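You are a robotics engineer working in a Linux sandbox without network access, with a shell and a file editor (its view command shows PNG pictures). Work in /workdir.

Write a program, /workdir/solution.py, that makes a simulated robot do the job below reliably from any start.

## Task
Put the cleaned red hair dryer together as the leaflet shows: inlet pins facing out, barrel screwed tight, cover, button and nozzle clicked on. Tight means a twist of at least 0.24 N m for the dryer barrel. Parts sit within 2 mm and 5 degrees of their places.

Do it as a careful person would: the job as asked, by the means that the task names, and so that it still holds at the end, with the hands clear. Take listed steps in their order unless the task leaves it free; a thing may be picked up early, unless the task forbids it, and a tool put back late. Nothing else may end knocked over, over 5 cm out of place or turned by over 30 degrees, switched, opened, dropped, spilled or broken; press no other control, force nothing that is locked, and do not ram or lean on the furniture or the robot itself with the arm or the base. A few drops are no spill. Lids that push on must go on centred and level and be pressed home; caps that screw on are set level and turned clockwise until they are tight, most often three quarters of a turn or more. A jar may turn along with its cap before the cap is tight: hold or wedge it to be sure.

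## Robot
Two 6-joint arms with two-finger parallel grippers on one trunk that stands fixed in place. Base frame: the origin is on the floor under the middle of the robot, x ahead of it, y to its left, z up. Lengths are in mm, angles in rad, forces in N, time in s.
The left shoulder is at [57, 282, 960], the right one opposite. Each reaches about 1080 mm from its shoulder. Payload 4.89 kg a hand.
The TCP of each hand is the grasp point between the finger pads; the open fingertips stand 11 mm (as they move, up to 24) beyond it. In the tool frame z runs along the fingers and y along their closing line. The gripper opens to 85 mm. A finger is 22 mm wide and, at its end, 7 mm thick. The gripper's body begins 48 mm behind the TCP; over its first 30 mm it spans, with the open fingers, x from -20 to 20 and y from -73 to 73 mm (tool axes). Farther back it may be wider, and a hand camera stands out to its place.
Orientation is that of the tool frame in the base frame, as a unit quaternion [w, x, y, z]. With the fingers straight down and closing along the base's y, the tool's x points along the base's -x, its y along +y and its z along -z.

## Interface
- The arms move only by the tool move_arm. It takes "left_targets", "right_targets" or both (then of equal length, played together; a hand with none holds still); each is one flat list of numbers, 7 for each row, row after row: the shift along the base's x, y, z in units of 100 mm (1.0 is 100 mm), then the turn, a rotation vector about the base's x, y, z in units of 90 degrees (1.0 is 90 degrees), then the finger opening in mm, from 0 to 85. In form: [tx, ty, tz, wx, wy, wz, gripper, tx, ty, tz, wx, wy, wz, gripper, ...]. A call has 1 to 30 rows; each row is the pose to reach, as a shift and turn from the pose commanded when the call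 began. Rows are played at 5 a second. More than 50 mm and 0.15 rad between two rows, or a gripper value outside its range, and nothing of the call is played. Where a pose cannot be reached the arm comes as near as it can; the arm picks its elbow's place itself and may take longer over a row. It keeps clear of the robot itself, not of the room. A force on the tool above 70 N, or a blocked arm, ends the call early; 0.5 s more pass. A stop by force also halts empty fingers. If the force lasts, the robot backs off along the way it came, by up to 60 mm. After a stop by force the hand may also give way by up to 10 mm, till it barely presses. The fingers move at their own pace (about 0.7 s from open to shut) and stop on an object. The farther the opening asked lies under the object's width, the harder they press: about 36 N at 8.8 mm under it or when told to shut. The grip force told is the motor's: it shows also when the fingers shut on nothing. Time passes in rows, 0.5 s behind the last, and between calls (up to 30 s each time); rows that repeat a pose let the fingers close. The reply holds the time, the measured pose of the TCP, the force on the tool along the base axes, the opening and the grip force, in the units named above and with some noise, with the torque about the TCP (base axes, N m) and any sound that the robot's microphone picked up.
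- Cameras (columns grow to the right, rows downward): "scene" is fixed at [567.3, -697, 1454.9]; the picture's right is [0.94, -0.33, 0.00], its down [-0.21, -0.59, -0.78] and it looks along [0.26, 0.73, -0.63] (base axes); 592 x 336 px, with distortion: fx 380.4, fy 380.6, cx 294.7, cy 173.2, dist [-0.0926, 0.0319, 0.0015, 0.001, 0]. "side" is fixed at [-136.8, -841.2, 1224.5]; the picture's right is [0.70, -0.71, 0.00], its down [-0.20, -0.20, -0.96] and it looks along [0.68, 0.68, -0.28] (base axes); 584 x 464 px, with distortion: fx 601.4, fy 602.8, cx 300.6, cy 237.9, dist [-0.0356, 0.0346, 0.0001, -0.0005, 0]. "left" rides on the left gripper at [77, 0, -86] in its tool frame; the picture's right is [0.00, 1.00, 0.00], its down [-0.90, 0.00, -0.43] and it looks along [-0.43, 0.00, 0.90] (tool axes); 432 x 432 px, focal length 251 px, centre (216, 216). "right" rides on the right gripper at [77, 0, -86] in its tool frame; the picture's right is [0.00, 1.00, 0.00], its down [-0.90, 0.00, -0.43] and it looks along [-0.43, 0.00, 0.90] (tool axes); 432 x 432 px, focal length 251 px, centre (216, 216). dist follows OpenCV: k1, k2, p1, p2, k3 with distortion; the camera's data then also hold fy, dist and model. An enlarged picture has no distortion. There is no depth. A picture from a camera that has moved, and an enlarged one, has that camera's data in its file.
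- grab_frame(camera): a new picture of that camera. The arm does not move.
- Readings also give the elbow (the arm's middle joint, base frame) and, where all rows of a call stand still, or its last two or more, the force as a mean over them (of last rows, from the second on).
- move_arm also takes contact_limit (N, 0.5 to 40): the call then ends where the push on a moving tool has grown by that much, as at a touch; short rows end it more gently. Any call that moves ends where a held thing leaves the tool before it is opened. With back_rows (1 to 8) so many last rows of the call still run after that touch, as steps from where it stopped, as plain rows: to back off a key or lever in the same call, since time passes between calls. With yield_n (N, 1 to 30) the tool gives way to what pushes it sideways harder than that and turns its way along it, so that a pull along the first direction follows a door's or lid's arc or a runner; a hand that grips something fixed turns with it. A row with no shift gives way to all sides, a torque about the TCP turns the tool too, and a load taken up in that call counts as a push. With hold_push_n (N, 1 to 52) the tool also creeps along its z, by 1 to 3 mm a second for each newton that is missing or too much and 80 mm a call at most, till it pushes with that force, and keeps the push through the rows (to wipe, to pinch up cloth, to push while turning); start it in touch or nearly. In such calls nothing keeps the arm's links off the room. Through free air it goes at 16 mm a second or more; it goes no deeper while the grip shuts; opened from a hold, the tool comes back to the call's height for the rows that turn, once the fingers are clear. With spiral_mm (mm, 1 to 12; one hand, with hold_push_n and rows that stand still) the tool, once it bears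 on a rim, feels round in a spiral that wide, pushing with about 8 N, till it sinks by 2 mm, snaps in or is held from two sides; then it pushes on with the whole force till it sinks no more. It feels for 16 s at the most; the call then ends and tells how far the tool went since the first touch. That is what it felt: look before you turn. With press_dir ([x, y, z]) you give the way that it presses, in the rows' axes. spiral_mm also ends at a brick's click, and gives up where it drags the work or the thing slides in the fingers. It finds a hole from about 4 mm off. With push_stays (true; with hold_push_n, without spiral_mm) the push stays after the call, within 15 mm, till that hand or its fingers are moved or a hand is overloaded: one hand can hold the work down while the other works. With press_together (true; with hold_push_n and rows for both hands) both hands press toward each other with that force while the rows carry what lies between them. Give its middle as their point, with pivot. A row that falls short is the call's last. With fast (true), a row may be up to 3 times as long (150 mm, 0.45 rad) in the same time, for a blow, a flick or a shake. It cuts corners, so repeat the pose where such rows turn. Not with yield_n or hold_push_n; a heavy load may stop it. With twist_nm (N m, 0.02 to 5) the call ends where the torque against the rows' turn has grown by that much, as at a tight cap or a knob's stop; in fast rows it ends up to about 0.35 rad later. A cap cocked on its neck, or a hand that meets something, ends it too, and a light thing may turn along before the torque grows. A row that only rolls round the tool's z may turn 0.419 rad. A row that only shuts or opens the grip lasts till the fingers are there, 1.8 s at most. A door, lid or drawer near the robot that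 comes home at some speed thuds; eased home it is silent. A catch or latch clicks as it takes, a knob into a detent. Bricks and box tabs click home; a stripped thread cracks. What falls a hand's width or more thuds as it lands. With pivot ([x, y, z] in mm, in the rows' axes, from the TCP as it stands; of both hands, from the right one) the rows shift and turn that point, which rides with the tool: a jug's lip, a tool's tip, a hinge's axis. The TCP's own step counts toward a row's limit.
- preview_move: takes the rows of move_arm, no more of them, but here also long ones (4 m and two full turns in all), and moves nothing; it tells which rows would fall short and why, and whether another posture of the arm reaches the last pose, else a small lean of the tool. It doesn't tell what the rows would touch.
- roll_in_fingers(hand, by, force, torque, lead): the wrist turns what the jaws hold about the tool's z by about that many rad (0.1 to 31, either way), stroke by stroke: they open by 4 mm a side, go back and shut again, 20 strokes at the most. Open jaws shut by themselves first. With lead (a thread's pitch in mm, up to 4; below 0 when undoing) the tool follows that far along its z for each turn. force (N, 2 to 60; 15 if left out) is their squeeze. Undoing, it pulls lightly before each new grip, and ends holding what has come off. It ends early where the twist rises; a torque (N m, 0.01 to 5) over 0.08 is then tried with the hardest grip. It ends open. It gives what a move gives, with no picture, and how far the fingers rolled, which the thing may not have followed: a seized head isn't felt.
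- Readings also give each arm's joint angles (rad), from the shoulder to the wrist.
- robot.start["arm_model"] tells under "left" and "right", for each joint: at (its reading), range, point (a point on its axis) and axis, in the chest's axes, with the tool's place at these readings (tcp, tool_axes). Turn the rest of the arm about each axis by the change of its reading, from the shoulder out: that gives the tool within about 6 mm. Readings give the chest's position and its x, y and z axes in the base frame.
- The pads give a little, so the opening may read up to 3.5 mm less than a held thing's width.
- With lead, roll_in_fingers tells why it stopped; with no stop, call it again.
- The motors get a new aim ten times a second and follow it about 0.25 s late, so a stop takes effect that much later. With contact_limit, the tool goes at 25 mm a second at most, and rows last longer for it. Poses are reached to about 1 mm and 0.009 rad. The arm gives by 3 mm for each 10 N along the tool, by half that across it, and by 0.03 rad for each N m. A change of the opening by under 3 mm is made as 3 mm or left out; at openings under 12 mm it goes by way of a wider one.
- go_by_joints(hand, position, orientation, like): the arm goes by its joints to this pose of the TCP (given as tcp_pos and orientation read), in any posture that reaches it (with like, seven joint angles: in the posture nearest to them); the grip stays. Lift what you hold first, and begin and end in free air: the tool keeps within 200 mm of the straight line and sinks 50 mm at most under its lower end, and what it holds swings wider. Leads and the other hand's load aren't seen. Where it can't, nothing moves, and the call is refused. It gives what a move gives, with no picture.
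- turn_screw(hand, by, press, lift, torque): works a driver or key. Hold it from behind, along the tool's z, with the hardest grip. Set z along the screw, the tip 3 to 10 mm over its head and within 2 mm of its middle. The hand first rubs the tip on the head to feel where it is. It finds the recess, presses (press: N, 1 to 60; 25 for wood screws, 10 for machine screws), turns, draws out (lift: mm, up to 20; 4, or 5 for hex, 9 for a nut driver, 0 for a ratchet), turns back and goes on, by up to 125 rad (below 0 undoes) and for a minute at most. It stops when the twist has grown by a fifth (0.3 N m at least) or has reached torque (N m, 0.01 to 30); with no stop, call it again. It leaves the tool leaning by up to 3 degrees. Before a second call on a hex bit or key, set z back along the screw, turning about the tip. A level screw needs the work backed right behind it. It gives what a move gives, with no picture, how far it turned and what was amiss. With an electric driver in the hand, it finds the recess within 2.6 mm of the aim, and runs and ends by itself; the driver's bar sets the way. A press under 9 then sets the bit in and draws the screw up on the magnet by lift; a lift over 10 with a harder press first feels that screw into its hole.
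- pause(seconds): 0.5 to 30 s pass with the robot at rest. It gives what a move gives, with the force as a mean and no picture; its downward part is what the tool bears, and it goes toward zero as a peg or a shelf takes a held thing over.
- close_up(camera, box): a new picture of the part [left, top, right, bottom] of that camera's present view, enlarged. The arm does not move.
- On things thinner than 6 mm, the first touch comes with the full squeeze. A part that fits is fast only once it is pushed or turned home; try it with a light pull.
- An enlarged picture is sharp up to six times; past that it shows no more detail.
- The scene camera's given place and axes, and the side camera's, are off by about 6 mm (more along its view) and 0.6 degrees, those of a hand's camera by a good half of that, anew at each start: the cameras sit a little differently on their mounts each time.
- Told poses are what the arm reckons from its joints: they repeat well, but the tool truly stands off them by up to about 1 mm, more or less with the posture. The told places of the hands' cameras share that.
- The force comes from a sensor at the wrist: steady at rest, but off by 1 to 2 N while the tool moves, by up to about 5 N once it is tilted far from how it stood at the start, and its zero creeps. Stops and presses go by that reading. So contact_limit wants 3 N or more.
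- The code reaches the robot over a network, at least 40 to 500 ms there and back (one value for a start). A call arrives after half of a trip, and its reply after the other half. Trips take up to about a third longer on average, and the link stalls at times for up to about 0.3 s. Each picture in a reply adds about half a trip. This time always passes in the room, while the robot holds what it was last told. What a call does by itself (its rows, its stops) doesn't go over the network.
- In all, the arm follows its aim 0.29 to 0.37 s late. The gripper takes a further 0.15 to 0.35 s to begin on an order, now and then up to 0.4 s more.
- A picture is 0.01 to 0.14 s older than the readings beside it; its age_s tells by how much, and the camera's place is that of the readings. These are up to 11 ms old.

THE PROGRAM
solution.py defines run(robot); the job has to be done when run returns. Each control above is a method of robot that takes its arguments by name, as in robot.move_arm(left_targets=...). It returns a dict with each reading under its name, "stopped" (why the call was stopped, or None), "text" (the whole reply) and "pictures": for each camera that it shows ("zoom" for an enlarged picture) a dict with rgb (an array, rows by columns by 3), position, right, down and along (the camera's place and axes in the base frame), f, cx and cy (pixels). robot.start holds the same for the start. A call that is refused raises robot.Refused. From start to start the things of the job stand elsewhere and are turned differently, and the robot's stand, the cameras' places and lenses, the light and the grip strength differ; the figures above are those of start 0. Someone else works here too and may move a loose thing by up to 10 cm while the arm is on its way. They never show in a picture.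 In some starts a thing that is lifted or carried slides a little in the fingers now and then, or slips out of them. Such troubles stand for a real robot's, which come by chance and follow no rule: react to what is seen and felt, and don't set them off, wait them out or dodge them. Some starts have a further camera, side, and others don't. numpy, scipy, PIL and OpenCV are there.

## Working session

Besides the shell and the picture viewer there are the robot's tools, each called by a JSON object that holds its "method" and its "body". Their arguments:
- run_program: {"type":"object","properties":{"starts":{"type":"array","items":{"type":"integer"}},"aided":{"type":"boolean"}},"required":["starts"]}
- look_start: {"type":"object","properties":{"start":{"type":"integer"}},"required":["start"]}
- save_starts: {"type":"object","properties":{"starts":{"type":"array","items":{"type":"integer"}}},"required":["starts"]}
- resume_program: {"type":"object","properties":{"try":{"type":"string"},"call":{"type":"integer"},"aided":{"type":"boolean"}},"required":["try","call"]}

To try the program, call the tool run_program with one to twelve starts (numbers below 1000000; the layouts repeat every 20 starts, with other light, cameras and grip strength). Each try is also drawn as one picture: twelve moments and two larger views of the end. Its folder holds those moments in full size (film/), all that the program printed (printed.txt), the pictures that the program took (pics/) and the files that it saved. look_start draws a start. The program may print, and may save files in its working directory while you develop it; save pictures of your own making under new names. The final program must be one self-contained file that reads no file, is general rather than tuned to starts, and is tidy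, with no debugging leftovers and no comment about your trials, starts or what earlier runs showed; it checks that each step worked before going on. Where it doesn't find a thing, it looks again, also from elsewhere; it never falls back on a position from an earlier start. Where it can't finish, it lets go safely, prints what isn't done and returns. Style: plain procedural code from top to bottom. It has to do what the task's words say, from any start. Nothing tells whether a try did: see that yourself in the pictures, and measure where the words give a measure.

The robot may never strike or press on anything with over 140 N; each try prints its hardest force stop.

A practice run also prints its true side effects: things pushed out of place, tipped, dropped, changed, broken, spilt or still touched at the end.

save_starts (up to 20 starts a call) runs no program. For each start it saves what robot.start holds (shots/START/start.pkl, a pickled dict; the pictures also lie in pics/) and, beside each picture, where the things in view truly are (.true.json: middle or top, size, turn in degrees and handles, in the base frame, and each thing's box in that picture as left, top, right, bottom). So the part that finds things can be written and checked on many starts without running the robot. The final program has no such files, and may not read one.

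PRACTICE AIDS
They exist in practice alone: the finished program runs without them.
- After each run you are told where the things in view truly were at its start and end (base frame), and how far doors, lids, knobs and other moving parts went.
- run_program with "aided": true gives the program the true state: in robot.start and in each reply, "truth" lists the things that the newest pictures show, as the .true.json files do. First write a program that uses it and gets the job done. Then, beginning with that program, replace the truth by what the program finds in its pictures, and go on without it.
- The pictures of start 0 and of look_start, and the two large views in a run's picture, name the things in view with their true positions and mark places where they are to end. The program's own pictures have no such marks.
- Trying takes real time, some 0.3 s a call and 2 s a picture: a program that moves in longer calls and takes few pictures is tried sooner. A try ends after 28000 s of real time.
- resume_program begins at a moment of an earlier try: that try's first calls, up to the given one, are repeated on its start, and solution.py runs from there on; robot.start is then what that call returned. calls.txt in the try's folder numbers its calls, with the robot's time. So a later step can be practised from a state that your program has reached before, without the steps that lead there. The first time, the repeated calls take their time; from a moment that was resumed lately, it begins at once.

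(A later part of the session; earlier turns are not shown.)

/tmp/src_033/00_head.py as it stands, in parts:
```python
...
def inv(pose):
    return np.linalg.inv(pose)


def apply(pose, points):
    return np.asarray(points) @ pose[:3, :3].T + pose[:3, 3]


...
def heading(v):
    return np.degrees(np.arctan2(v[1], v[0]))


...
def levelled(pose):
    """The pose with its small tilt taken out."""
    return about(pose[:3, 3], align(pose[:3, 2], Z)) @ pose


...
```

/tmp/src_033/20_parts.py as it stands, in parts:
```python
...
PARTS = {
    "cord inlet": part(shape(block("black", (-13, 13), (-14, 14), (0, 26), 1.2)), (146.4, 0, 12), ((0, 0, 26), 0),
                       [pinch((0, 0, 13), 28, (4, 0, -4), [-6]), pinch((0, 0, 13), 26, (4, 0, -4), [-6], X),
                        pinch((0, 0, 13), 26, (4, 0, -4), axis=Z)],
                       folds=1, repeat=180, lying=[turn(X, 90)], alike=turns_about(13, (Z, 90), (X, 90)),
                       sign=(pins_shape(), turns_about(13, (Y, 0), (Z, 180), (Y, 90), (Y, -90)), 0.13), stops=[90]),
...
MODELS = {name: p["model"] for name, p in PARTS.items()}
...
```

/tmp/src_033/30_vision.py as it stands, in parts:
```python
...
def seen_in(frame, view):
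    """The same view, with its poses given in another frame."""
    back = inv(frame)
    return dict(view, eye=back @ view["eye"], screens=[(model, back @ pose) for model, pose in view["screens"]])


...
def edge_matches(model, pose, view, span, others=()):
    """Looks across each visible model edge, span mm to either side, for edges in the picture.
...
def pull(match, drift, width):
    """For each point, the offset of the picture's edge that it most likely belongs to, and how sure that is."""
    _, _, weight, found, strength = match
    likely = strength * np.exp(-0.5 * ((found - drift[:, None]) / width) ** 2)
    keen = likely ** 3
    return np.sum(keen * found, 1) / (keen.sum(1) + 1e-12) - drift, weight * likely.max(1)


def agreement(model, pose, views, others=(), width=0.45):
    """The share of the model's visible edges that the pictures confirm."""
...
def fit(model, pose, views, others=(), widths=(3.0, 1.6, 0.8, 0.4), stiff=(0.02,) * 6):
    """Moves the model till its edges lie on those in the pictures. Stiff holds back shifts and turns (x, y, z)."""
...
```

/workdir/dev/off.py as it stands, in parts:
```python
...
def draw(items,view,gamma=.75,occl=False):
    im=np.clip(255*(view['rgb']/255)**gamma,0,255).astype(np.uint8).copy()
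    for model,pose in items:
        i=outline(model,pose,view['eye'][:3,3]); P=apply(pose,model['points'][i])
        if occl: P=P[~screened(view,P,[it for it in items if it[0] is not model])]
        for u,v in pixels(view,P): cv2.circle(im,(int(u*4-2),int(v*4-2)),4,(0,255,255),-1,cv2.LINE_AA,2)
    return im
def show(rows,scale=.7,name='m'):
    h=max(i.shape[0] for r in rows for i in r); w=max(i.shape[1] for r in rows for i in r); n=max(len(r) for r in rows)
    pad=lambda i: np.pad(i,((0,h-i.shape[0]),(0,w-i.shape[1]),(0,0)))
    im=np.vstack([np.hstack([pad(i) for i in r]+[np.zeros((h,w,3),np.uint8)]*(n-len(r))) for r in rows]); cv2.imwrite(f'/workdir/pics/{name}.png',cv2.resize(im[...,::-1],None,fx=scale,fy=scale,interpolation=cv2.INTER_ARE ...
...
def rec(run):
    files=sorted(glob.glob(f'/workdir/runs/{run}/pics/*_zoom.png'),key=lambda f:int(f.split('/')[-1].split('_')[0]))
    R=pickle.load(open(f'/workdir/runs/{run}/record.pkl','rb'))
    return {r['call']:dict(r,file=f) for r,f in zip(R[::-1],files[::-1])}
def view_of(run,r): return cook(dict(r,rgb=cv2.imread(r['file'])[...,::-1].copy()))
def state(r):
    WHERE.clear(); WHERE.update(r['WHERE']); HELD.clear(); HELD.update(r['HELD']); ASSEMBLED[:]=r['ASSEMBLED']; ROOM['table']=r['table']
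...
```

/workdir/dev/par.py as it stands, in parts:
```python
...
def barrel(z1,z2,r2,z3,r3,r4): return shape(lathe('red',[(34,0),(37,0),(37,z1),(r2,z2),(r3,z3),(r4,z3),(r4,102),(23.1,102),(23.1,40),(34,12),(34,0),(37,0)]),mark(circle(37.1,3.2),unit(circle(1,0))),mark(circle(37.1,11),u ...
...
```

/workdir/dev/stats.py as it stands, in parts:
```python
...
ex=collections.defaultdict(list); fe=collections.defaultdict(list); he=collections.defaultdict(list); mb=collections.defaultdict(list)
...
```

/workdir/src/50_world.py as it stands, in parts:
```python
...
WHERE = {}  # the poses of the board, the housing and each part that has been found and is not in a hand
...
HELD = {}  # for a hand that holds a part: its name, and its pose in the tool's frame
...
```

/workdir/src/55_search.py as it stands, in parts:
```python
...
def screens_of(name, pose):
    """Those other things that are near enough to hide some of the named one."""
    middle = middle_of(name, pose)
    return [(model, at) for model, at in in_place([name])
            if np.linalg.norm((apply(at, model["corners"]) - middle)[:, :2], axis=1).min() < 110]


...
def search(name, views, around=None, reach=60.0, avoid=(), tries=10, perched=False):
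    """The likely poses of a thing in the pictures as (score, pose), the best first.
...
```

```bash
cd /workdir && for f in runs/0{24,27,31,33,35}_start*/log.txt; do awk -v F=$f '/== dryer barrel/{f=1} /== front grille/{f=0} f&&/held \[/{h=$0} f&&/feel [0-9.]+ short [-0-9.]+ \[/&&!/\[ *-?[0-9][0-9][0-9]?\./{print F, substr($0,11,70), "|", substr(h,17,75)} f&&/spiral/{print F,"spiral"}' $f; done | cut -c6-200 | grep -v 035_start317
```

```text
024_start151/log.txt  feel 4.0 short 2.5 [-0.31  0.2  53.92] F [-0.3  0.3  0.4] | [-0.4 -0.1 83.6] z[ 0.01  0.   -1.  ] y-179.9 moved [ 0.2 -0.1 -1.3] 0.3 su
024_start221/log.txt  feel 4.0 short 2.4 [ 0.13 -0.34 53.76] F [-0.1 -0.1 -0.3] | [ 0.5 -0.  84.4] z[ 0.  0. -1.] y-179.3 moved [ 0.1 -0.  -0.4] 0.3 sure 0.5
024_start222/log.txt  feel 4.0 short 2.2 [-0.21 -0.28 53.61] F [ 0.1 -0.2  1.3] | [ 0.7  0.1 83.4] z[-0. -0. -1.] y160.3 moved [ 0.6  0.1 -1. ] 0.2 sure 0.55
024_start223/log.txt  feel 4.0 short 2.0 [-0.41  0.09 53.42] F [-0.7 -0.2  0.5] | [ 0.2  0.2 83.4] z[ 0. -0. -1.] y169.4 moved [ 0.1  0.2 -1.1] 0.3 sure 0.5 
024_start226/log.txt  feel 4.0 short 39.6 [ 0.3   0.48 90.96] F [-0.4  0.3  1.1] | [ 0.6 -0.  84. ] z[-0.  0. -1.] y169.9 moved [ 0.6 -0.  -0.7] 0.1 sure 0.51
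024_start226/log.txt  feel 12 short 2.2 [-0.02 -0.36 53.61] F [-1.9 -0.3  5.2] | [ 1.  -0.  83.9] z[-0.01  0.   -1.  ] y171.4 moved [ 0.4  0.  -0.1] 0.3 sur
024_start227/log.txt  feel 4.0 short 40.0 [-0.25  0.48 91.42] F [0.2 0.5 1.4] | [ 0.2  0.1 82.9] z[ 0.01 -0.   -1.  ] y179.8 moved [ 0.2  0.1 -1.6] 0.3 sur
024_start227/log.txt  feel 12 short 39.7 [-1.17  0.56 91.13] F [0.5 0.1 0.9] | [ 0.4  0.2 83. ] z[ 0. -0. -1.] y-179.5 moved [0.2 0.1 0.1] 0.3 sure 0.62 w
024_start227/log.txt spiral
024_start233/log.txt  feel 4.0 short 39.9 [-0.09  0.58 91.26] F [ 0.3  0.7 -1. ] | [ 0.7  0.3 82.8] z[ 0.   -0.01 -1.  ] y170.8 moved [ 0.8  0.3 -1.7] 0.2 sur
024_start233/log.txt  feel 12 short 39.8 [ 0.38  0.56 91.19] F [ 0.5  1.  -0.7] | [ 0.8  0.4 82.9] z[ 0.   -0.01 -1.  ] y170.0 moved [0.1 0.  0.1] 0.1 sure 0
024_start233/log.txt spiral
027_start260/log.txt  feel 4.0 short 38.9 [ 0.01  0.28 90.32] F [ 0.3 -0.5 -0.6] | [ 0.7 -0.  84.3] z[ 0.  0. -1.] y179.7 moved [ 0.1 -0.  -0.3] 0.2 sure 0.53
027_start260/log.txt  feel 12 short 12.8 [-0.1  -7.11 64.2 ] F [ 0.7 -1.6  1.2] | [ 7.8  0.4 84.1] z[-0.1  -0.01 -0.99] y-179.9 moved [ 7.1  0.4 -0.2] 6.2 su
027_start260/log.txt spiral
027_start264/log.txt  feel 4.0 short 39.1 [-0.41  0.41 90.47] F [ 0.9 -0.1 -0.5] | [ 0.3 -0.  83.7] z[ 0.  0. -1.] y169.8 moved [ 0.3 -0.  -1.2] 0.2 sure 0.55
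027_start264/log.txt  feel 12 short 2.3 [-0.66 -2.39 53.73] F [-0.7  1.2  2.5] | [ 3.  -0.1 83.7] z[-0.04  0.   -1.  ] y170.1 moved [ 2.8 -0.1  0. ] 2.5 sur
027_start267/log.txt  feel 4.0 short 2.3 [ 0.1   0.51 53.68] F [-0.7 -0.7  0.2] | [-0.1 -0.2 83.1] z[ 0.01  0.   -1.  ] y-148.2 moved [ 0.3 -0.2 -1.5] 0.2 su
027_start269/log.txt  feel 4.0 short 2.1 [-0.07  0.24 53.5 ] F [ 0.5 -0.7  0.8] | [ 0.1  0.4 83.5] z[ 0.   -0.01 -1.  ] y149.7 moved [ 0.3  0.4 -1.2] 0.4 sur
027_start272/log.txt  feel 4.0 short 2.4 [ 0.18  0.41 53.76] F [-1.  -0.3  1.6] | [ 0.2 -0.2 84.1] z[ 0.  0. -1.] y39.7 moved [ 0.1 -0.2 -0.9] 0.3 sure 0.6 w
027_start276/log.txt  feel 4.0 short 39.7 [-0.41  0.62 91.07] F [-0.8  0.2  1. ] | [ 0.5  0.3 83.9] z[ 0. -0. -1.] y-179.8 moved [ 0.5  0.3 -1.1] 0.1 sure 0.5
027_start276/log.txt  feel 12 short 2.3 [ 0.1   0.07 53.73] F [-1.2  1.2  5.6] | [ 0.9  0.4 84. ] z[-0.01 -0.   -1.  ] y179.8 moved [0.4 0.1 0. ] 0.4 sure 0
027_start277/log.txt  feel 4.0 short 2.2 [-0.33  0.1  53.62] F [0.2 1.2 2.6] | [ 0.8  0.  83.5] z[-0.  0. -1.] y179.3 moved [ 0.2  0.  -1.3] 0.3 sure 0.6 
031_start305/log.txt  feel 4.0 short 2.6 [-0.73  0.21 54.  ] F [0.5 0.7 2. ] | [ 0.5 -0.1 83.1] z[ 0.  0. -1.] y-170.9 moved [ 0.3 -0.1 -1.2] 0.3 sure 0.5
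031_start306/log.txt  feel 4.0 short 38.4 [-0.17  0.54 89.79] F [ 0.3 -0.1 -0.8] | [ 0.6  0.1 84.1] z[ 0. -0. -1.] y169.7 moved [ 0.5  0.1 -0.7] 0.2 sure 0.5 
031_start306/log.txt  feel 12 short 11.1 [-0.06 -5.12 62.54] F [-0.2  0.  -1. ] | [ 5.7 -0.5 84.2] z[-0.08  0.01 -1.  ] y172.2 moved [ 5.1 -0.5  0.1] 4.4 sur
031_start306/log.txt spiral
031_start307/log.txt  feel 4.0 short 39.3 [ 0.81  0.55 90.71] F [-0.9 -0.1  1.5] | [ 0.2 -0.2 83.8] z[ 0.  0. -1.] y169.8 moved [ 0.2 -0.2 -0.6] 0.1 sure 0.58
031_start307/log.txt  feel 12 short 38.8 [ 1.35  0.24 90.17] F [-0.5 -0.2  1.3] | [ 0.5 -0.2 83.9] z[-0.  0. -1.] y169.8 moved [0.3 0.  0. ] 0.2 sure 0.59 w 
031_start307/log.txt spiral
031_start311/log.txt  feel 4.0 short 39.7 [-0.46  0.8  91.07] F [-0.4 -0.2  0.5] | [ 0.1  0.1 83.3] z[ 0. -0. -1.] y179.8 moved [ 0.1  0.1 -1.5] 0.2 sure 0.52
031_start311/log.txt  feel 12 short 37.9 [-0.47  0.35 89.31] F [-0.1  0.2 -1.4] | [ 0.3  0.2 83.4] z[ 0. -0. -1.] y179.7 moved [0.2 0.1 0.1] 0.2 sure 0.52 w 
031_start311/log.txt spiral
031_start314/log.txt  feel 4.0 short 2.7 [ 0.2   0.14 54.11] F [-0.8 -0.1  0.7] | [-0.2 -0.1 83.6] z[ 0.01  0.   -1.  ] y-179.3 moved [ 0.3 -0.1 -0.9] 0.1 su
031_start319/log.txt  feel 4.0 short 39.2 [ 0.4   0.61 90.56] F [-0.8 -0.3 -0.7] | [ 0.2  0.3 83.9] z[ 0.01 -0.   -1.  ] y-140.1 moved [-0.1  0.3 -0.7] 0.4 su
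031_start319/log.txt  feel 12 short 2.1 [-0.27 -1.32 53.48] F [0.4 0.5 2.6] | [ 2.   0.4 84. ] z[-0.02 -0.01 -1.  ] y-140.8 moved [1.8 0.1 0.1] 1.6 sure 
033_start300/log.txt  feel 4.0 short 39.7 [-0.48  0.35 91.08] F [-0.5 -0.3  0.7] | [ 0.3  0.2 83.3] z[ 0.01 -0.   -1.  ] y-179.0 moved [ 0.5  0.2 -1.2] 0.3 su
033_start300/log.txt  feel 12 short 2.3 [-0.19 -0.67 53.71] F [-1.9  0.2  3.9] | [ 1.   0.3 83.3] z[-0.01 -0.   -1.  ] y-179.0 moved [0.7 0.1 0.1] 0.7 sure 
033_start301/log.txt  feel 4.0 short 2.5 [-0.07  0.35 53.87] F [-0.3 -1.   0.8] | [ 0.3 -0.1 83.3] z[ 0.  0. -1.] y159.6 moved [ 0.2 -0.1 -0.9] 0.2 sure 0.5 
033_start302/log.txt  feel 4.0 short 3.0 [-0.25  0.82 54.43] F [-0.9  0.3  1.2] | [ 0.3  0.1 82.9] z[ 0.01 -0.   -1.  ] y149.4 moved [ 0.5  0.1 -1.6] 0.3 sur
033_start303/log.txt  feel 4.0 short 39.6 [ 0.26 -0.11 90.95] F [ 0.4  0.1 -0.1] | [ 0.8 -0.4 84. ] z[ 0.    0.01 -1.  ] y169.6 moved [ 0.3 -0.4 -0.8] 0.2 sur
033_start303/log.txt  feel 12 short 38.5 [-0.4   0.67 89.87] F [-0.2 -0.1 -0.1] | [ 1.4 -0.3 83.9] z[-0.01  0.01 -1.  ] y169.8 moved [ 0.6  0.1 -0. ] 0.5 sur
033_start303/log.txt spiral
033_start308/log.txt  feel 4.0 short 39.5 [-0.76 -0.24 90.92] F [0.2 0.2 0.1] | [ 0.4  0.2 84.2] z[ 0. -0. -1.] y-177.9 moved [ 0.   0.2 -0.4] 0.2 sure 0.6
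033_start308/log.txt  feel 12 short 38.4 [-0.65 -0.33 89.82] F [-0.3  0.  -0.2] | [ 0.7  0.4 84.3] z[-0. -0. -1.] y-176.5 moved [0.3 0.1 0. ] 0.3 sure 0.59 w
033_start308/log.txt spiral
033_start309/log.txt  feel 4.0 short 2.7 [-0.32  0.01 54.07] F [-1.3 -0.3 -0.1] | [ 0.4 -0.5 83.7] z[ 0.    0.01 -1.  ] y170.5 moved [-0.  -0.5 -0.7] 0.3 sur
033_start310/log.txt  feel 4.0 short 2.4 [-0.14  0.33 53.85] F [0.  0.3 0.5] | [ 0.5  0.2 83.5] z[ 0. -0. -1.] y19.2 moved [ 0.2  0.2 -0.9] 0.2 sure 0.52 
033_start312/log.txt  feel 4.0 short 40.0 [ 0.53 -0.17 91.43] F [-0.4  0.7  1.7] | [ 0.4  0.  82.9] z[ 0. -0. -1.] y159.9 moved [ 0.3  0.  -1.5] 0.2 sure 0.55
033_start312/log.txt  feel 12 short 39.6 [ 0.78  0.05 91.04] F [-0.1  1.   0.5] | [ 0.4  0.1 83. ] z[ 0. -0. -1.] y159.6 moved [-0.   0.1  0.1] 0.1 sure 0.54
033_start312/log.txt spiral
035_start313/log.txt  feel 4.0 short 39.3 [ 0.19  0.49 90.72] F [-0.7 -0.1 -2.1] | [ 0.8 -0.1 83.9] z[-0.  0. -1.] y170.3 moved [ 0.1 -0.1 -1.2] 0.3 sure 0.58
035_start313/log.txt  feel 12 short 2.8 [ 1.31  9.54 54.22] F [-0.5 -1.4  5.8] | [-8.6  0.5 83. ] z[ 0.14 -0.01 -0.99] y169.3 moved [-9.4  0.6 -0.9] 8.1 sur
035_start316/log.txt  feel 4.0 short 2.3 [ 0.08 -0.3  53.68] F [ 0.9  0.5 -0.1] | [ 0.3 -0.2 83.4] z[ 0.01  0.   -1.  ] y-179.2 moved [ 0.1 -0.2 -1.2] 0.2 su
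035_start318/log.txt  feel 4.0 short 39.7 [-0.14 -0.16 91.15] F [ 0.7 -0.1  0.6] | [ 0.5  0.4 83.8] z[ 0.   -0.01 -1.  ] y-119.7 moved [ 0.3  0.4 -1. ] 0.2 su
035_start318/log.txt  feel 12 short 37.7 [ 0.78  0.04 89.14] F [ 2.   0.4 -1.2] | [ 0.7  0.5 83.9] z[ 0.   -0.01 -1.  ] y-119.4 moved [0.3 0.1 0.1] 0.2 sure 
035_start318/log.txt spiral
035_start324/log.txt  feel 4.0 short 39.3 [ 0.22  0.29 90.74] F [ 0.3 -0.5  2.3] | [ 0.4  0.2 83.9] z[ 0. -0. -1.] y170.9 moved [ 0.1  0.2 -0.8] 0.3 sure 0.52
035_start324/log.txt  feel 12 short 28.8 [ 0.42  0.77 80.2 ] F [ 0.  -0.2  1.3] | [ 0.6  0.2 83.9] z[ 0. -0. -1.] y170.9 moved [0.2 0.1 0. ] 0.2 sure 0.53 w 
035_start324/log.txt spiral
035_start324/log.txt  feel 4.0 short 80.7 [  0.37   0.44 132.09] F [ 0.4 -0.1  1. ] | [-4.9  0.6 82.7] z[ 0.08 -0.01 -1.  ] y169.4 moved [-5.5  0.4 -1.2] 4.7 sur
035_start324/log.txt  feel 12 short 14.7 [ 0.38  2.95 66.14] F [ 0.2 -0.1  2.7] | [-7.1  0.8 82.5] z[ 0.12 -0.01 -0.99] y169.4 moved [-2.2  0.1 -0.2] 2.0 sur
035_start324/log.txt spiral
035_start324/log.txt  feel 4.0 short 80.2 [ -0.07   0.38 131.59] F [ 0.1 -0.5  2.9] | [-9.9  1.  81.9] z[ 0.16 -0.01 -0.99] y169.6 moved [-2.8  0.2 -0.6] 2.4 sur
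035_start324/log.txt  feel 12 short 79.4 [ -0.14   1.15 130.83] F [ 0.4 -0.8  1.4] | [-10.6   0.9  81.7] z[ 0.17 -0.01 -0.99] y169.5 moved [-0.7 -0.  -0.2] 0.6 
035_start324/log.txt spiral
035_start325/log.txt  feel 4.0 short 38.7 [-0.14  0.05 90.1 ] F [ 0.5  0.6 -0.8] | [ 0.7  0.2 83.6] z[-0. -0. -1.] y-170.2 moved [ 0.5  0.2 -1.2] 0.2 sure 0.5
035_start325/log.txt  feel 12 short 2.1 [-0.33 -2.39 53.48] F [1.5 1.1 3.2] | [ 3.1  0.  83.6] z[-0.04  0.   -1.  ] y-169.5 moved [ 2.4 -0.2  0. ] 2.2 su
035_start326/log.txt  feel 4.0 short 2.5 [-0.72 -0.28 53.89] F [-0.4 -0.2  0.9] | [ 0.8  0.1 83.5] z[-0. -0. -1.] y150.1 moved [ 0.4  0.1 -1. ] 0.1 sure 0.6 
035_start327/log.txt  feel 4.0 short 2.4 [-0.3   0.42 53.78] F [-0.3 -1.  -0.2] | [ 0.9 -0.5 83.8] z[ 0.    0.01 -1.  ] y-149.7 moved [ 0.5 -0.5 -1.2] 0.2 su
```

```bash
cd /workdir && cd runs/035_start317 && python3 ../../dev/mont.py 4 400 o521_held_dryer_barrel.jpg o522_pre.jpg o530_held_dryer_barrel.jpg o531_pre.jpg o540_pre.jpg o548_held_dryer_barrel.jpg o600_pre.jpg o682_pre.jpg; cd /workdir; cat src/30_vision.py; head -c 600 shots/0/pics/*scene*.true.json
```

```text
# ---------------------------------------------------------------- measuring a shape's pose in pictures

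LEVEL, FLAT = (0.02, 0.02, 0.02, 1e6, 1e6, 0.02), (0.02, 0.02, 1e6, 1e6, 1e6, 0.02)  # what a fit may not change


def make_view(picture, eye):
    """A picture with its slopes (in 0.01 % a pixel), and the pose of its camera (x right, y down, z ahead)."""
    rgb = np.asarray(picture["rgb"], np.uint8)
    smooth = cv2.GaussianBlur(np.log(rgb + np.float32(12)), (0, 0), 1.0)
    gx, gy = (cv2.Sobel(smooth, cv2.CV_32F, dx, 1 - dx, scale=1250).round().astype(np.int16) for dx in (1, 0))
    return dict(eye=eye, f=picture["f"], centre=np.array([picture["cx"], picture["cy"]]), rgb=rgb, gx=gx, gy=gy,
                grain=max(40.0, float(np.median(np.linalg.norm(gx[::2, ::2], axis=2)))), screens=[])


def hues_and_lightness(rgb):
    """For every second pixel, the logarithms of red, green and blue over green, and of its brightness."""
    logs = np.log(cv2.GaussianBlur(np.float32(rgb), (0, 0), 1.0)[::2, ::2] + 8)
    return logs - logs[..., 1:2], logs.mean(2)


def seen_in(frame, view):
    """The same view, with its poses given in another frame."""
    back = inv(frame)
    return dict(view, eye=back @ view["eye"], screens=[(model, back @ pose) for model, pose in view["screens"]])


def pixels(view, points):
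    q = apply(inv(view["eye"]), points)
    return view["centre"] + view["f"] * q[..., :2] / np.maximum(q[..., 2:], 1.0)


def in_picture(view, uv, border=3):
    return np.all((uv > border) & (uv < np.array(view["rgb"].shape[1::-1]) - border), axis=-1)


def sample(image, uv):
    """The image's values at an array (rows, columns, 2) of pixel positions."""
    return cv2.remap(image, (uv - 0.5).astype(np.float32), None, cv2.INTER_LINEAR, borderMode=cv2.BORDER_CONSTANT)


def hidden(model, eye, points, slack=1.0):
    """Which points lie behind the model as seen from the eye; all in the model's frame."""
    faces = model["faces"][np.sum(model["face_normals"] * (eye - model["faces"][:, 0]), 1) > 0] - eye
    rays = points - eye
    reach = np.linalg.norm(rays, axis=1)
    rays = rays / reach[:, None]
    sides = np.cross(faces, np.roll(faces, -1, 1))
    ray, face = np.nonzero((rays @ sides[:, 0].T < 0) & (rays @ sides[:, 1].T < 0) & (rays @ sides[:, 2].T < 0))
    normal = sides[face].sum(1)
    depth = np.sum(normal * faces[face, 0], 1) / np.sum(normal * rays[ray], 1)
    result = np.zeros(len(points), bool)
    result[ray[(depth > 0) & (depth < reach[ray] - slack)]] = True
    return result


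def screened(view, points, others=()):
    """Which points are out of the picture, or behind the gripper or other (model, pose) pairs."""
    eye = view["eye"][:3, 3]
    result = ~in_picture(view, pixels(view, points))
    for model, pose in list(view["screens"]) + list(others):
        back = inv(pose)
        result |= hidden(model, apply(back, eye), apply(back, points))
    return result


def outline(model, pose, eye):
    """Indices of the edge samples that show from the eye: creases that face it, and silhouettes."""
    eye = apply(inv(pose), eye)
    facing = np.einsum("ijk,ik->ij", model["normals"], eye - model["points"]) > 0
    i = np.nonzero((facing[:, 0] != facing[:, 1]) | (model["sharp"] & facing[:, 0]))[0]
    lifted = model["points"][i] + 0.25 * unit(model["normals"][i].sum(1))
    return i[~hidden(model, eye, lifted, 0.3)]


def edge_matches(model, pose, view, span, others=()):
    """Looks across each visible model edge, span mm to either side, for edges in the picture.

    Gives the points, the directions of search, the points' weights, and offsets and strengths of what was found.
    """
    eye = view["eye"][:3, 3]
    i = outline(model, pose, eye)
    i = i[~screened(view, apply(pose, model["points"][i]), others)]
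    if len(i) < 5:
        return None
    points, tangents = apply(pose, model["points"][i]), model["tangents"][i] @ pose[:3, :3].T
    across = np.cross(unit(points - eye), tangents)
    weight = model["length"][i] * np.linalg.norm(across, axis=1)
    across = unit(across)
    step = 0.8 * np.linalg.norm(points.mean(0) - eye) / view["f"]
    offsets = np.arange(-int(span / step) - 2, int(span / step) + 3) * step
    uv = pixels(view, points)
    along = unit(pixels(view, points + 0.1 * tangents) - uv)[:, None, :, None]
    line = uv[:, None] + offsets[None, :, None] * (pixels(view, points + 0.1 * across) - uv)[:, None] * 10
    gx, gy = sample(view["gx"], line), sample(view["gy"], line)
    strength = np.linalg.norm(gy * along[:, :, 0] - gx * along[:, :, 1], axis=2)
    askew = np.linalg.norm(gx * along[:, :, 0] + gy * along[:, :, 1], axis=2)
    before, here, after = strength[:, :-2], strength[:, 1:-1], strength[:, 2:]
    peak = (here > before) & (here >= after)
    found = offsets[1:-1] + step * peak * 0.5 * (after - before) / np.maximum(2 * here - before - after, 1e-9)
    clean = peak * np.maximum(0, here - 1.5 * askew[:, 1:-1] - view["grain"])
    return points, across, weight, found, clean / (clean + 3 * view["grain"])


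def pull(match, drift, width):
    """For each point, the offset of the picture's edge that it most likely belongs to, and how sure that is."""
    _, _, weight, found, strength = match
    likely = strength * np.exp(-0.5 * ((found - drift[:, None]) / width) ** 2)
    keen = likely ** 3
    return np.sum(keen * found, 1) / (keen.sum(1) + 1e-12) - drift, weight * likely.max(1)


def agreement(model, pose, views, others=(), width=0.45):
    """The share of the model's visible edges that the pictures confirm."""
    confirmed, total = 0.0, 30.0
    for view in views:
        match = edge_matches(model, pose, view, 3 * width, others)
        if match:
            confirmed += pull(match, np.zeros(len(match[0])), width)[1].sum()
            total += match[2].sum()
    return confirmed / total


def fit(model, pose, views, others=(), widths=(3.0, 1.6, 0.8, 0.4), stiff=(0.02,) * 6):
    """Moves the model till its edges lie on those in the pictures. Stiff holds back shifts and turns (x, y, z)."""
    for width in widths:
        matches = [m for m in (edge_matches(model, pose, v, 3 * width, others) for v in views) if m]
        if not matches:
            break
        pivot = apply(pose, model["corners"].mean(0))
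        levers = [np.hstack([m[1], np.cross(m[0] - pivot, m[1]) / 30]) for m in matches]
        change = np.zeros(6)
        for _ in range(5):
            left, right = np.diag(stiff) * 1.0, -np.multiply(stiff, change)
            for match, lever in zip(matches, levers):
                offset, trust = pull(match, lever @ change, width)
                left += lever.T @ (lever * trust[:, None])
                right += lever.T @ (offset * trust)
            change += np.linalg.solve(left, right)
        pose = shift(*change[:3]) @ about(pivot, spin(change[3:] / 30)) @ pose
    return pose

{"time_s": 0.0, "things": [{"name": "lint filter", "centre": [691.0, 144.0, 747.0], "size": [61.0, 61.0, 15.0], "yaw": 92.0, "tilt": 0, "foot_top_z": [740.0, 755.0], "box": [229, 177, 250, 192]}, {"name": "hair guard", "centre": [809.0, 409.0, 757.0], "size": [61.0, 61.0, 11.0], "yaw": 178.0, "tilt": 0, "foot_top_z": [752.0, 763.0], "box": [248, 123, 265, 132]}, {"name": "fan wheel", "centre": [981.0, 462.0, 757.0], "size": [57.0, 57.0, 20.0], "yaw": -42.0, "tilt": 15, "foot_top_z": [737.0, 777.0], "box": [290, 108, 305, 116]}, {"name": "dryer motor", "centre": [905.0, 330.0, 770.0], "size": [
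```

View /workdir/pics/m.png

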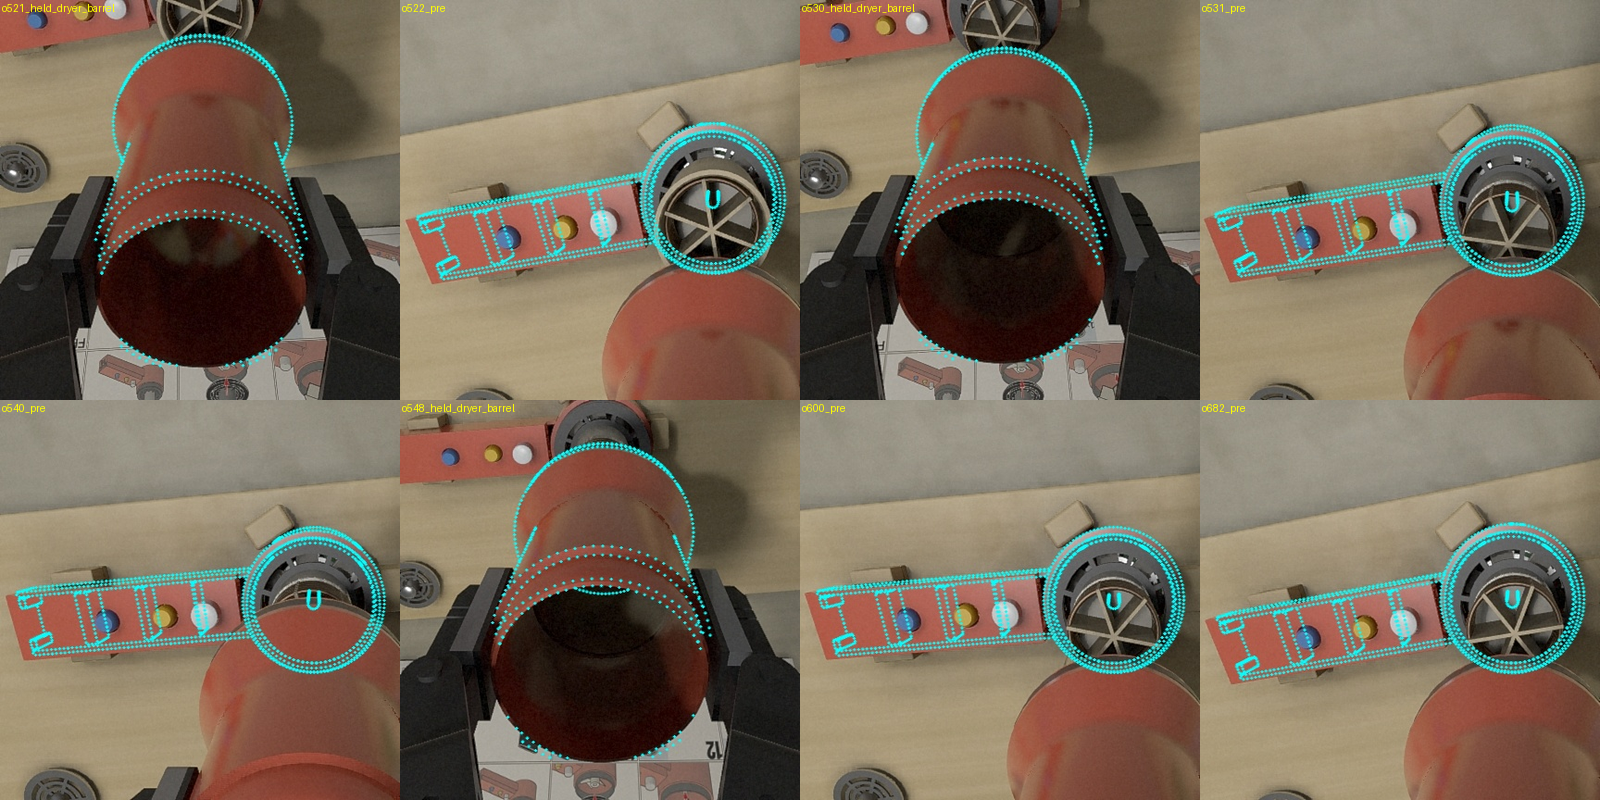

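```bash
cd /workdir && cat > /tmp/t26.py <<'EOF'
exec(open('dev/off.py').read())
import re
rows=[]
for f in sorted(glob.glob('runs/03[135]_start*/log.txt')+glob.glob('runs/027_start*/log.txt')):
    run=f.split('/')[1]; L=open(f).read().split('\n')
    k=[i for i,l in enumerate(L) if '== dryer barrel' in l]
    if not k: continue
    j=next(i for i in range(k[0],len(L)) if 'measure_base sees' in L[i])
    call=int(L[j][:3]); 
    try: R=rec(run)
    except Exception as e: print(run,e); continue
    r=R[call]; state(r); v=view_of(run,r)
    H=levelled(fit(MODELS['housing'],WHERE['housing'],[v],screens_of('housing',WHERE['housing'])+[(MODELS['dryer barrel'],r['tool']@HELD[r['hand']][1])],(1.5, 0.8, 0.4), (0.5, 0.5, 30, 1e6, 1e6, 1)))
    n='heat sleeve'; others=[(MODELS['dryer barrel'],r['tool']@HELD[r['hand']][1]),(MODELS['heater coil'],WHERE['heater coil'])]
    s0=H@PARTS[n]['seat']
    S=fit(MODELS[n],WHERE[n],[v],others,(1.5,0.8,0.4),(0.5,0.5,30,1e6,1e6,1))
    a=agreement(MODELS[n],S,[v],others)
    feel=next(l for l in L[j:] if 'feel 4.0' in l); at=np.array([float(x) for x in re.search(r'\[(.*?)\]',feel).group(1).split()])
    so=(inv(H)@S)[:3,3]; noted=(inv(WHERE['housing'])@WHERE[n])[:2,3]
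    d=at[:2]-so[:2]
    print(run,'sleeve',so,'noted',noted,round(a,2),'barrel',at,'diff',d,round(np.hypot(*d),2),'CATCH' if at[2]>60 else '', 'yaw',round(heading(r['tool'][:3,0])))
EOF
python3 /tmp/t26.py
```

```text
027_start260 sleeve [-0.03 -0.42 60.02] noted [-0.17 -0.87] 0.65 barrel [ 0.01  0.28 90.32] diff [0.04 0.7 ] 0.7 CATCH yaw -180
027_start264 sleeve [-0.54 -1.15 59.91] noted [-0.28 -1.03] 0.63 barrel [-0.41  0.41 90.47] diff [0.13 1.56] 1.57 CATCH yaw 170
027_start267 sleeve [-0.72  0.09 60.07] noted [-0.36 -0.65] 0.58 barrel [ 0.1   0.51 53.68] diff [0.82 0.42] 0.92  yaw 180
027_start269 sleeve [-0.66  0.27 60.01] noted [-0.76  0.21] 0.59 barrel [-0.07  0.24 53.5 ] diff [ 0.59 -0.03] 0.59  yaw 180
027_start272 sleeve [-0.28  0.6  59.92] noted [-0.27 -0.03] 0.64 barrel [ 0.18  0.41 53.76] diff [ 0.46 -0.19] 0.49  yaw 175
027_start276 sleeve [-0.23  0.06 60.  ] noted [-0.19  0.27] 0.65 barrel [-0.41  0.62 91.07] diff [-0.18  0.56] 0.59 CATCH yaw -180
027_start277 sleeve [ 0.41 -0.24 59.95] noted [ 0.66 -1.02] 0.62 barrel [-0.33  0.1  53.62] diff [-0.74  0.34] 0.82  yaw -180
031_start305 sleeve [-0.01  0.58 59.99] noted [-0.23  0.22] 0.65 barrel [-0.73  0.21 54.  ] diff [-0.72 -0.37] 0.81  yaw 175
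031_start306 sleeve [-0.01 -0.58 59.93] noted [ 0.   -0.34] 0.63 barrel [-0.17  0.54 89.79] diff [-0.16  1.12] 1.13 CATCH yaw 170
031_start307 sleeve [ 1.14  0.47 59.96] noted [0.6  0.35] 0.64 barrel [ 0.81  0.55 90.71] diff [-0.33  0.08] 0.34 CATCH yaw 170
031_start311 sleeve [-1.36  0.86 59.95] noted [-0.81  0.05] 0.61 barrel [-0.46  0.8  91.07] diff [ 0.9  -0.06] 0.9 CATCH yaw -180
031_start314 sleeve [-0.06  1.01 60.  ] noted [-0.07  1.05] 0.65 barrel [ 0.2   0.14 54.11] diff [ 0.26 -0.87] 0.91  yaw -179
031_start319 sleeve [ 0.25 -0.36 59.9 ] noted [ 0.3  -0.85] 0.67 barrel [ 0.4   0.61 90.56] diff [0.15 0.97] 0.98 CATCH yaw 176
033_start300 sleeve [-0.83 -0.77 59.93] noted [-0.6  -0.59] 0.65 barrel [-0.48  0.35 91.08] diff [0.35 1.12] 1.18 CATCH yaw 180
033_start301 sleeve [-1.07  0.38 60.01] noted [-1.12  0.11] 0.59 barrel [-0.07  0.35 53.87] diff [ 1.   -0.03] 1.0  yaw 176
033_start302 sleeve [ 0.11  0.72 59.98] noted [-0.01  0.14] 0.67 barrel [-0.25  0.82 54.43] diff [-0.36  0.1 ] 0.38  yaw -180
033_start303 sleeve [-0.9  -0.83 60.03] noted [-0.8  -1.44] 0.57 barrel [ 0.26 -0.11 90.95] diff [1.16 0.72] 1.36 CATCH yaw 170
033_start308 sleeve [-0.84 -0.07 60.04] noted [-0.76 -0.42] 0.63 barrel [-0.76 -0.24 90.92] diff [ 0.08 -0.17] 0.19 CATCH yaw -180
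033_start309 sleeve [ 0.35  0.25 59.98] noted [0.31 0.44] 0.68 barrel [-0.32  0.01 54.07] diff [-0.67 -0.24] 0.71  yaw 170
033_start310 sleeve [-0.95  0.93 59.94] noted [-0.88  0.64] 0.61 barrel [-0.14  0.33 53.85] diff [ 0.81 -0.6 ] 1.0  yaw 170
033_start312 sleeve [ 1.29 -0.39 59.95] noted [ 0.42 -0.13] 0.69 barrel [ 0.53 -0.17 91.43] diff [-0.76  0.22] 0.79 CATCH yaw 175
035_start313 sleeve [-0.08  0.93 59.86] noted [-0.15  0.08] 0.64 barrel [ 0.19  0.49 90.72] diff [ 0.27 -0.44] 0.52 CATCH yaw 170
035_start316 sleeve [-0.    0.13 59.99] noted [-0.5  -0.01] 0.68 barrel [ 0.08 -0.3  53.68] diff [ 0.08 -0.43] 0.44  yaw -180
035_start317 sleeve [-0.73 -0.54 59.94] noted [-0.5 -0.9] 0.66 barrel [-0.33  0.49 91.17] diff [0.4  1.03] 1.11 CATCH yaw 170
035_start318 sleeve [ 0.38 -0.41 60.04] noted [-0.36 -0.4 ] 0.57 barrel [-0.14 -0.16 91.15] diff [-0.52  0.25] 0.58 CATCH yaw 180
035_start324 sleeve [-0.84 -0.14 60.04] noted [-0.72 -0.79] 0.62 barrel [ 0.22  0.29 90.74] diff [1.06 0.43] 1.14 CATCH yaw 170
035_start325 sleeve [ 0.45 -0.17 59.9 ] noted [ 0.35 -0.23] 0.58 barrel [-0.14  0.05 90.1 ] diff [-0.59  0.22] 0.63 CATCH yaw 176
035_start326 sleeve [-0.09  0.35 60.08] noted [ 0.05 -0.25] 0.62 barrel [-0.72 -0.28 53.89] diff [-0.63 -0.63] 0.89  yaw -180
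035_start327 sleeve [-0.44 -0.22 60.07] noted [-0.44 -0.73] 0.63 barrel [-0.3   0.42 53.78] diff [0.14 0.64] 0.65  yaw 180
```

```bash
cd /workdir && cat dev/stats.py | head -40; cat > /tmp/t27.py <<'EOF'
import glob,re,collections
cnt=collections.defaultdict(lambda:collections.Counter()); ex=[]
for f in sorted(glob.glob('runs/02[47]_start*/log.txt')+glob.glob('runs/03[135]_start*/log.txt')):
    name=None;seq=[]
    def flush():
        if name and 'B' in seq:
            s=''.join(seq); c=cnt[name]; c['fits']+=1; c['12N']+='2' in s; c['spiral']+='S' in s; c['retreat']+=s.count('B')>1
            if s.count('B')>1 or 'S' in s: ex.append((name,f.split('/')[1],s))
    for l in open(f):
        m=re.search(r'== (.*)',l)
        if m: flush(); name=m.group(1); seq=[]
        elif 'measure_base sees' in l: seq.append('B')
        elif 'feel 12' in l: seq.append('2')
        elif re.search(r'^\s*\d+\s+\d+\s+spiral',l): seq.append('S')
        elif not l[:3].strip().isdigit(): seq.append('!')
    flush()
for k,v in cnt.items(): print(k,dict(v))
for e in sorted(ex): 
    if e[0]!='dryer barrel': print(e)
EOF
python3 /tmp/t27.py
```

```text
import re,sys,collections,glob
ex=collections.defaultdict(list); fe=collections.defaultdict(list); he=collections.defaultdict(list); mb=collections.defaultdict(list)
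for f in sys.argv[1:]:
    name=None; fit=False
    for l in open(f):
        m=re.search(r'== (.*)',l)
        if m: name=m[1]; fit=False
        m=re.search(r'measure_base sees .* ([\d.]+)$',l)
        if m: fit=True; mb[name].append(m[1])
        m=re.search(r'touch (\d+)\S* excess (\S+)',l)
        if m: ex[name].append((f'{m[1]}:' if m[1]!='0' else '')+m[2])
        m=re.search(r'feel 4.0 short \S+ \[\s*(\S+)\s+(\S+)\s+(\S+)\s*\]',l)
        if m and fit: fe[name].append(m[3])
        m=re.search(r'sure (\S+) w',l)
        if m and fit is False: he[name].append(m[1])
for n in ex: print(n,'| excess',*ex[n],'| touch',*fe[n],'| held min',min(he[n]),'base min',min(mb[n]))
cord inlet {'fits': 40, '12N': 0, 'spiral': 0, 'retreat': 0}
fan switch {'fits': 40, '12N': 0, 'spiral': 0, 'retreat': 0}
heat switch {'fits': 40, '12N': 1, 'spiral': 0, 'retreat': 0}
handle cover {'fits': 39, '12N': 0, 'spiral': 0, 'retreat': 0}
cool button {'fits': 38, '12N': 5, 'spiral': 0, 'retreat': 0}
lint filter {'fits': 38, '12N': 13, 'spiral': 2, 'retreat': 0}
hair guard {'fits': 38, '12N': 1, 'spiral': 0, 'retreat': 0}
fan wheel {'fits': 38, '12N': 0, 'spiral': 0, 'retreat': 0}
dryer motor {'fits': 38, '12N': 0, 'spiral': 0, 'retreat': 0}
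heater coil {'fits': 38, '12N': 1, 'spiral': 0, 'retreat': 0}
heat sleeve {'fits': 36, '12N': 0, 'spiral': 0, 'retreat': 0}
dryer barrel {'fits': 38, '12N': 20, 'spiral': 13, 'retreat': 3}
front grille {'fits': 36, '12N': 1, 'spiral': 0, 'retreat': 0}
dryer nozzle {'fits': 35, '12N': 0, 'spiral': 0, 'retreat': 0}
('lint filter', '024_start222', 'B2S')
('lint filter', '031_start307', 'B2S')
```

```bash
cd /workdir && cat > /tmp/t28.py <<'EOF'
exec(open('dev/off.py').read())
import re
data=[]
for f in sorted(glob.glob('runs/03[135]_start*/log.txt')+glob.glob('runs/027_start*/log.txt')):
    run=f.split('/')[1]; L=open(f).read().split('\n')
    k=[i for i,l in enumerate(L) if '== dryer barrel' in l]
    if not k: continue
    j=next(i for i in range(k[0],len(L)) if 'measure_base sees' in L[i])
    r=rec(run)[int(L[j-1][:3])]; v=seen_in(r['tool'],view_of(run,r)); data.append((run,v,r['HELD'][r['hand']][1]))
pickle.dump(data[:24],open('/tmp/barrel.pkl','wb'))
m=MODELS['dryer barrel']
# residual per circle, as a function of azimuth: fit dr, dz
import collections
acc=collections.defaultdict(list)
for run,v,p in data:
    p=fit(m,p,[v],widths=(1.1,.6,.4),stiff=(1e4,0.3,1e4,3,1e4,1))
    match=edge_matches(m,p,v,1.8)
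    off,tr=pull(match,np.zeros(len(match[0])),0.6)
    q=apply(inv(p),match[0]); ac=match[1]@p[:3,:3]
    for qq,a,o,t,w in zip(q,ac,off,tr,match[2]):
        r=np.hypot(qq[0],qq[1]); key=(round(r*2)/2,round(qq[2]))
        if key[1] not in (0,3,11,15,40,90,102): key=('side','low' if qq[2]<15 else 'cone' if qq[2]<40 else 'tube' if qq[2]<90 else 'top', 'in' if r<23.5 else '')
        acc[key].append((a@np.array([qq[0]/r,qq[1]/r,0]),a[2],o,t,w))
for k,a in acc.items():
    a=np.array(a)
    if a[:,4].sum()<100: continue
    W=np.sqrt(a[:,3]); s=np.linalg.lstsq(np.vstack([a[:,:2]*W[:,None],np.eye(2)*.3]),np.r_[a[:,2]*W,0,0],rcond=None)[0]
    print(k,'len',round(a[:,4].sum()/len(data)),'conf',round(a[:,3].sum()/a[:,4].sum(),2),'dr,dz',s)
run,v,p=data[-1]; show([[draw([],v),draw([(m,p)],v)]],1.3)
EOF
python3 /tmp/t28.py
```

```text
('side', 'low', '') len 9 conf 0.71 dr,dz [0.17 0.  ]
(37.0, 11) len 78 conf 0.73 dr,dz [0.11 0.32]
('side', 'cone', '') len 5 conf 0.3 dr,dz [0.24 0.1 ]
('side', 'tube', '') len 57 conf 0.51 dr,dz [0.19 0.  ]
('side', 'top', '') len 11 conf 0.84 dr,dz [0.17 0.  ]
('side', 'top', 'in') len 4 conf 0.47 dr,dz [-0.04  0.  ]
(37.0, 0) len 77 conf 0.63 dr,dz [-0.02  0.14]
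(37.0, 15) len 56 conf 0.61 dr,dz [0.08 0.42]
(27.0, 40) len 5 conf 0.15 dr,dz [ 0.29 -0.3 ]
(27.0, 90) len 64 conf 0.45 dr,dz [0.26 0.36]
(24.5, 90) len 58 conf 0.54 dr,dz [0.1  0.18]
(24.5, 102) len 90 conf 0.46 dr,dz [-0.53 -0.01]
(23.0, 102) len 101 conf 0.68 dr,dz [0.16 0.42]
(37.0, 3) len 76 conf 0.63 dr,dz [0.17 0.68]
```

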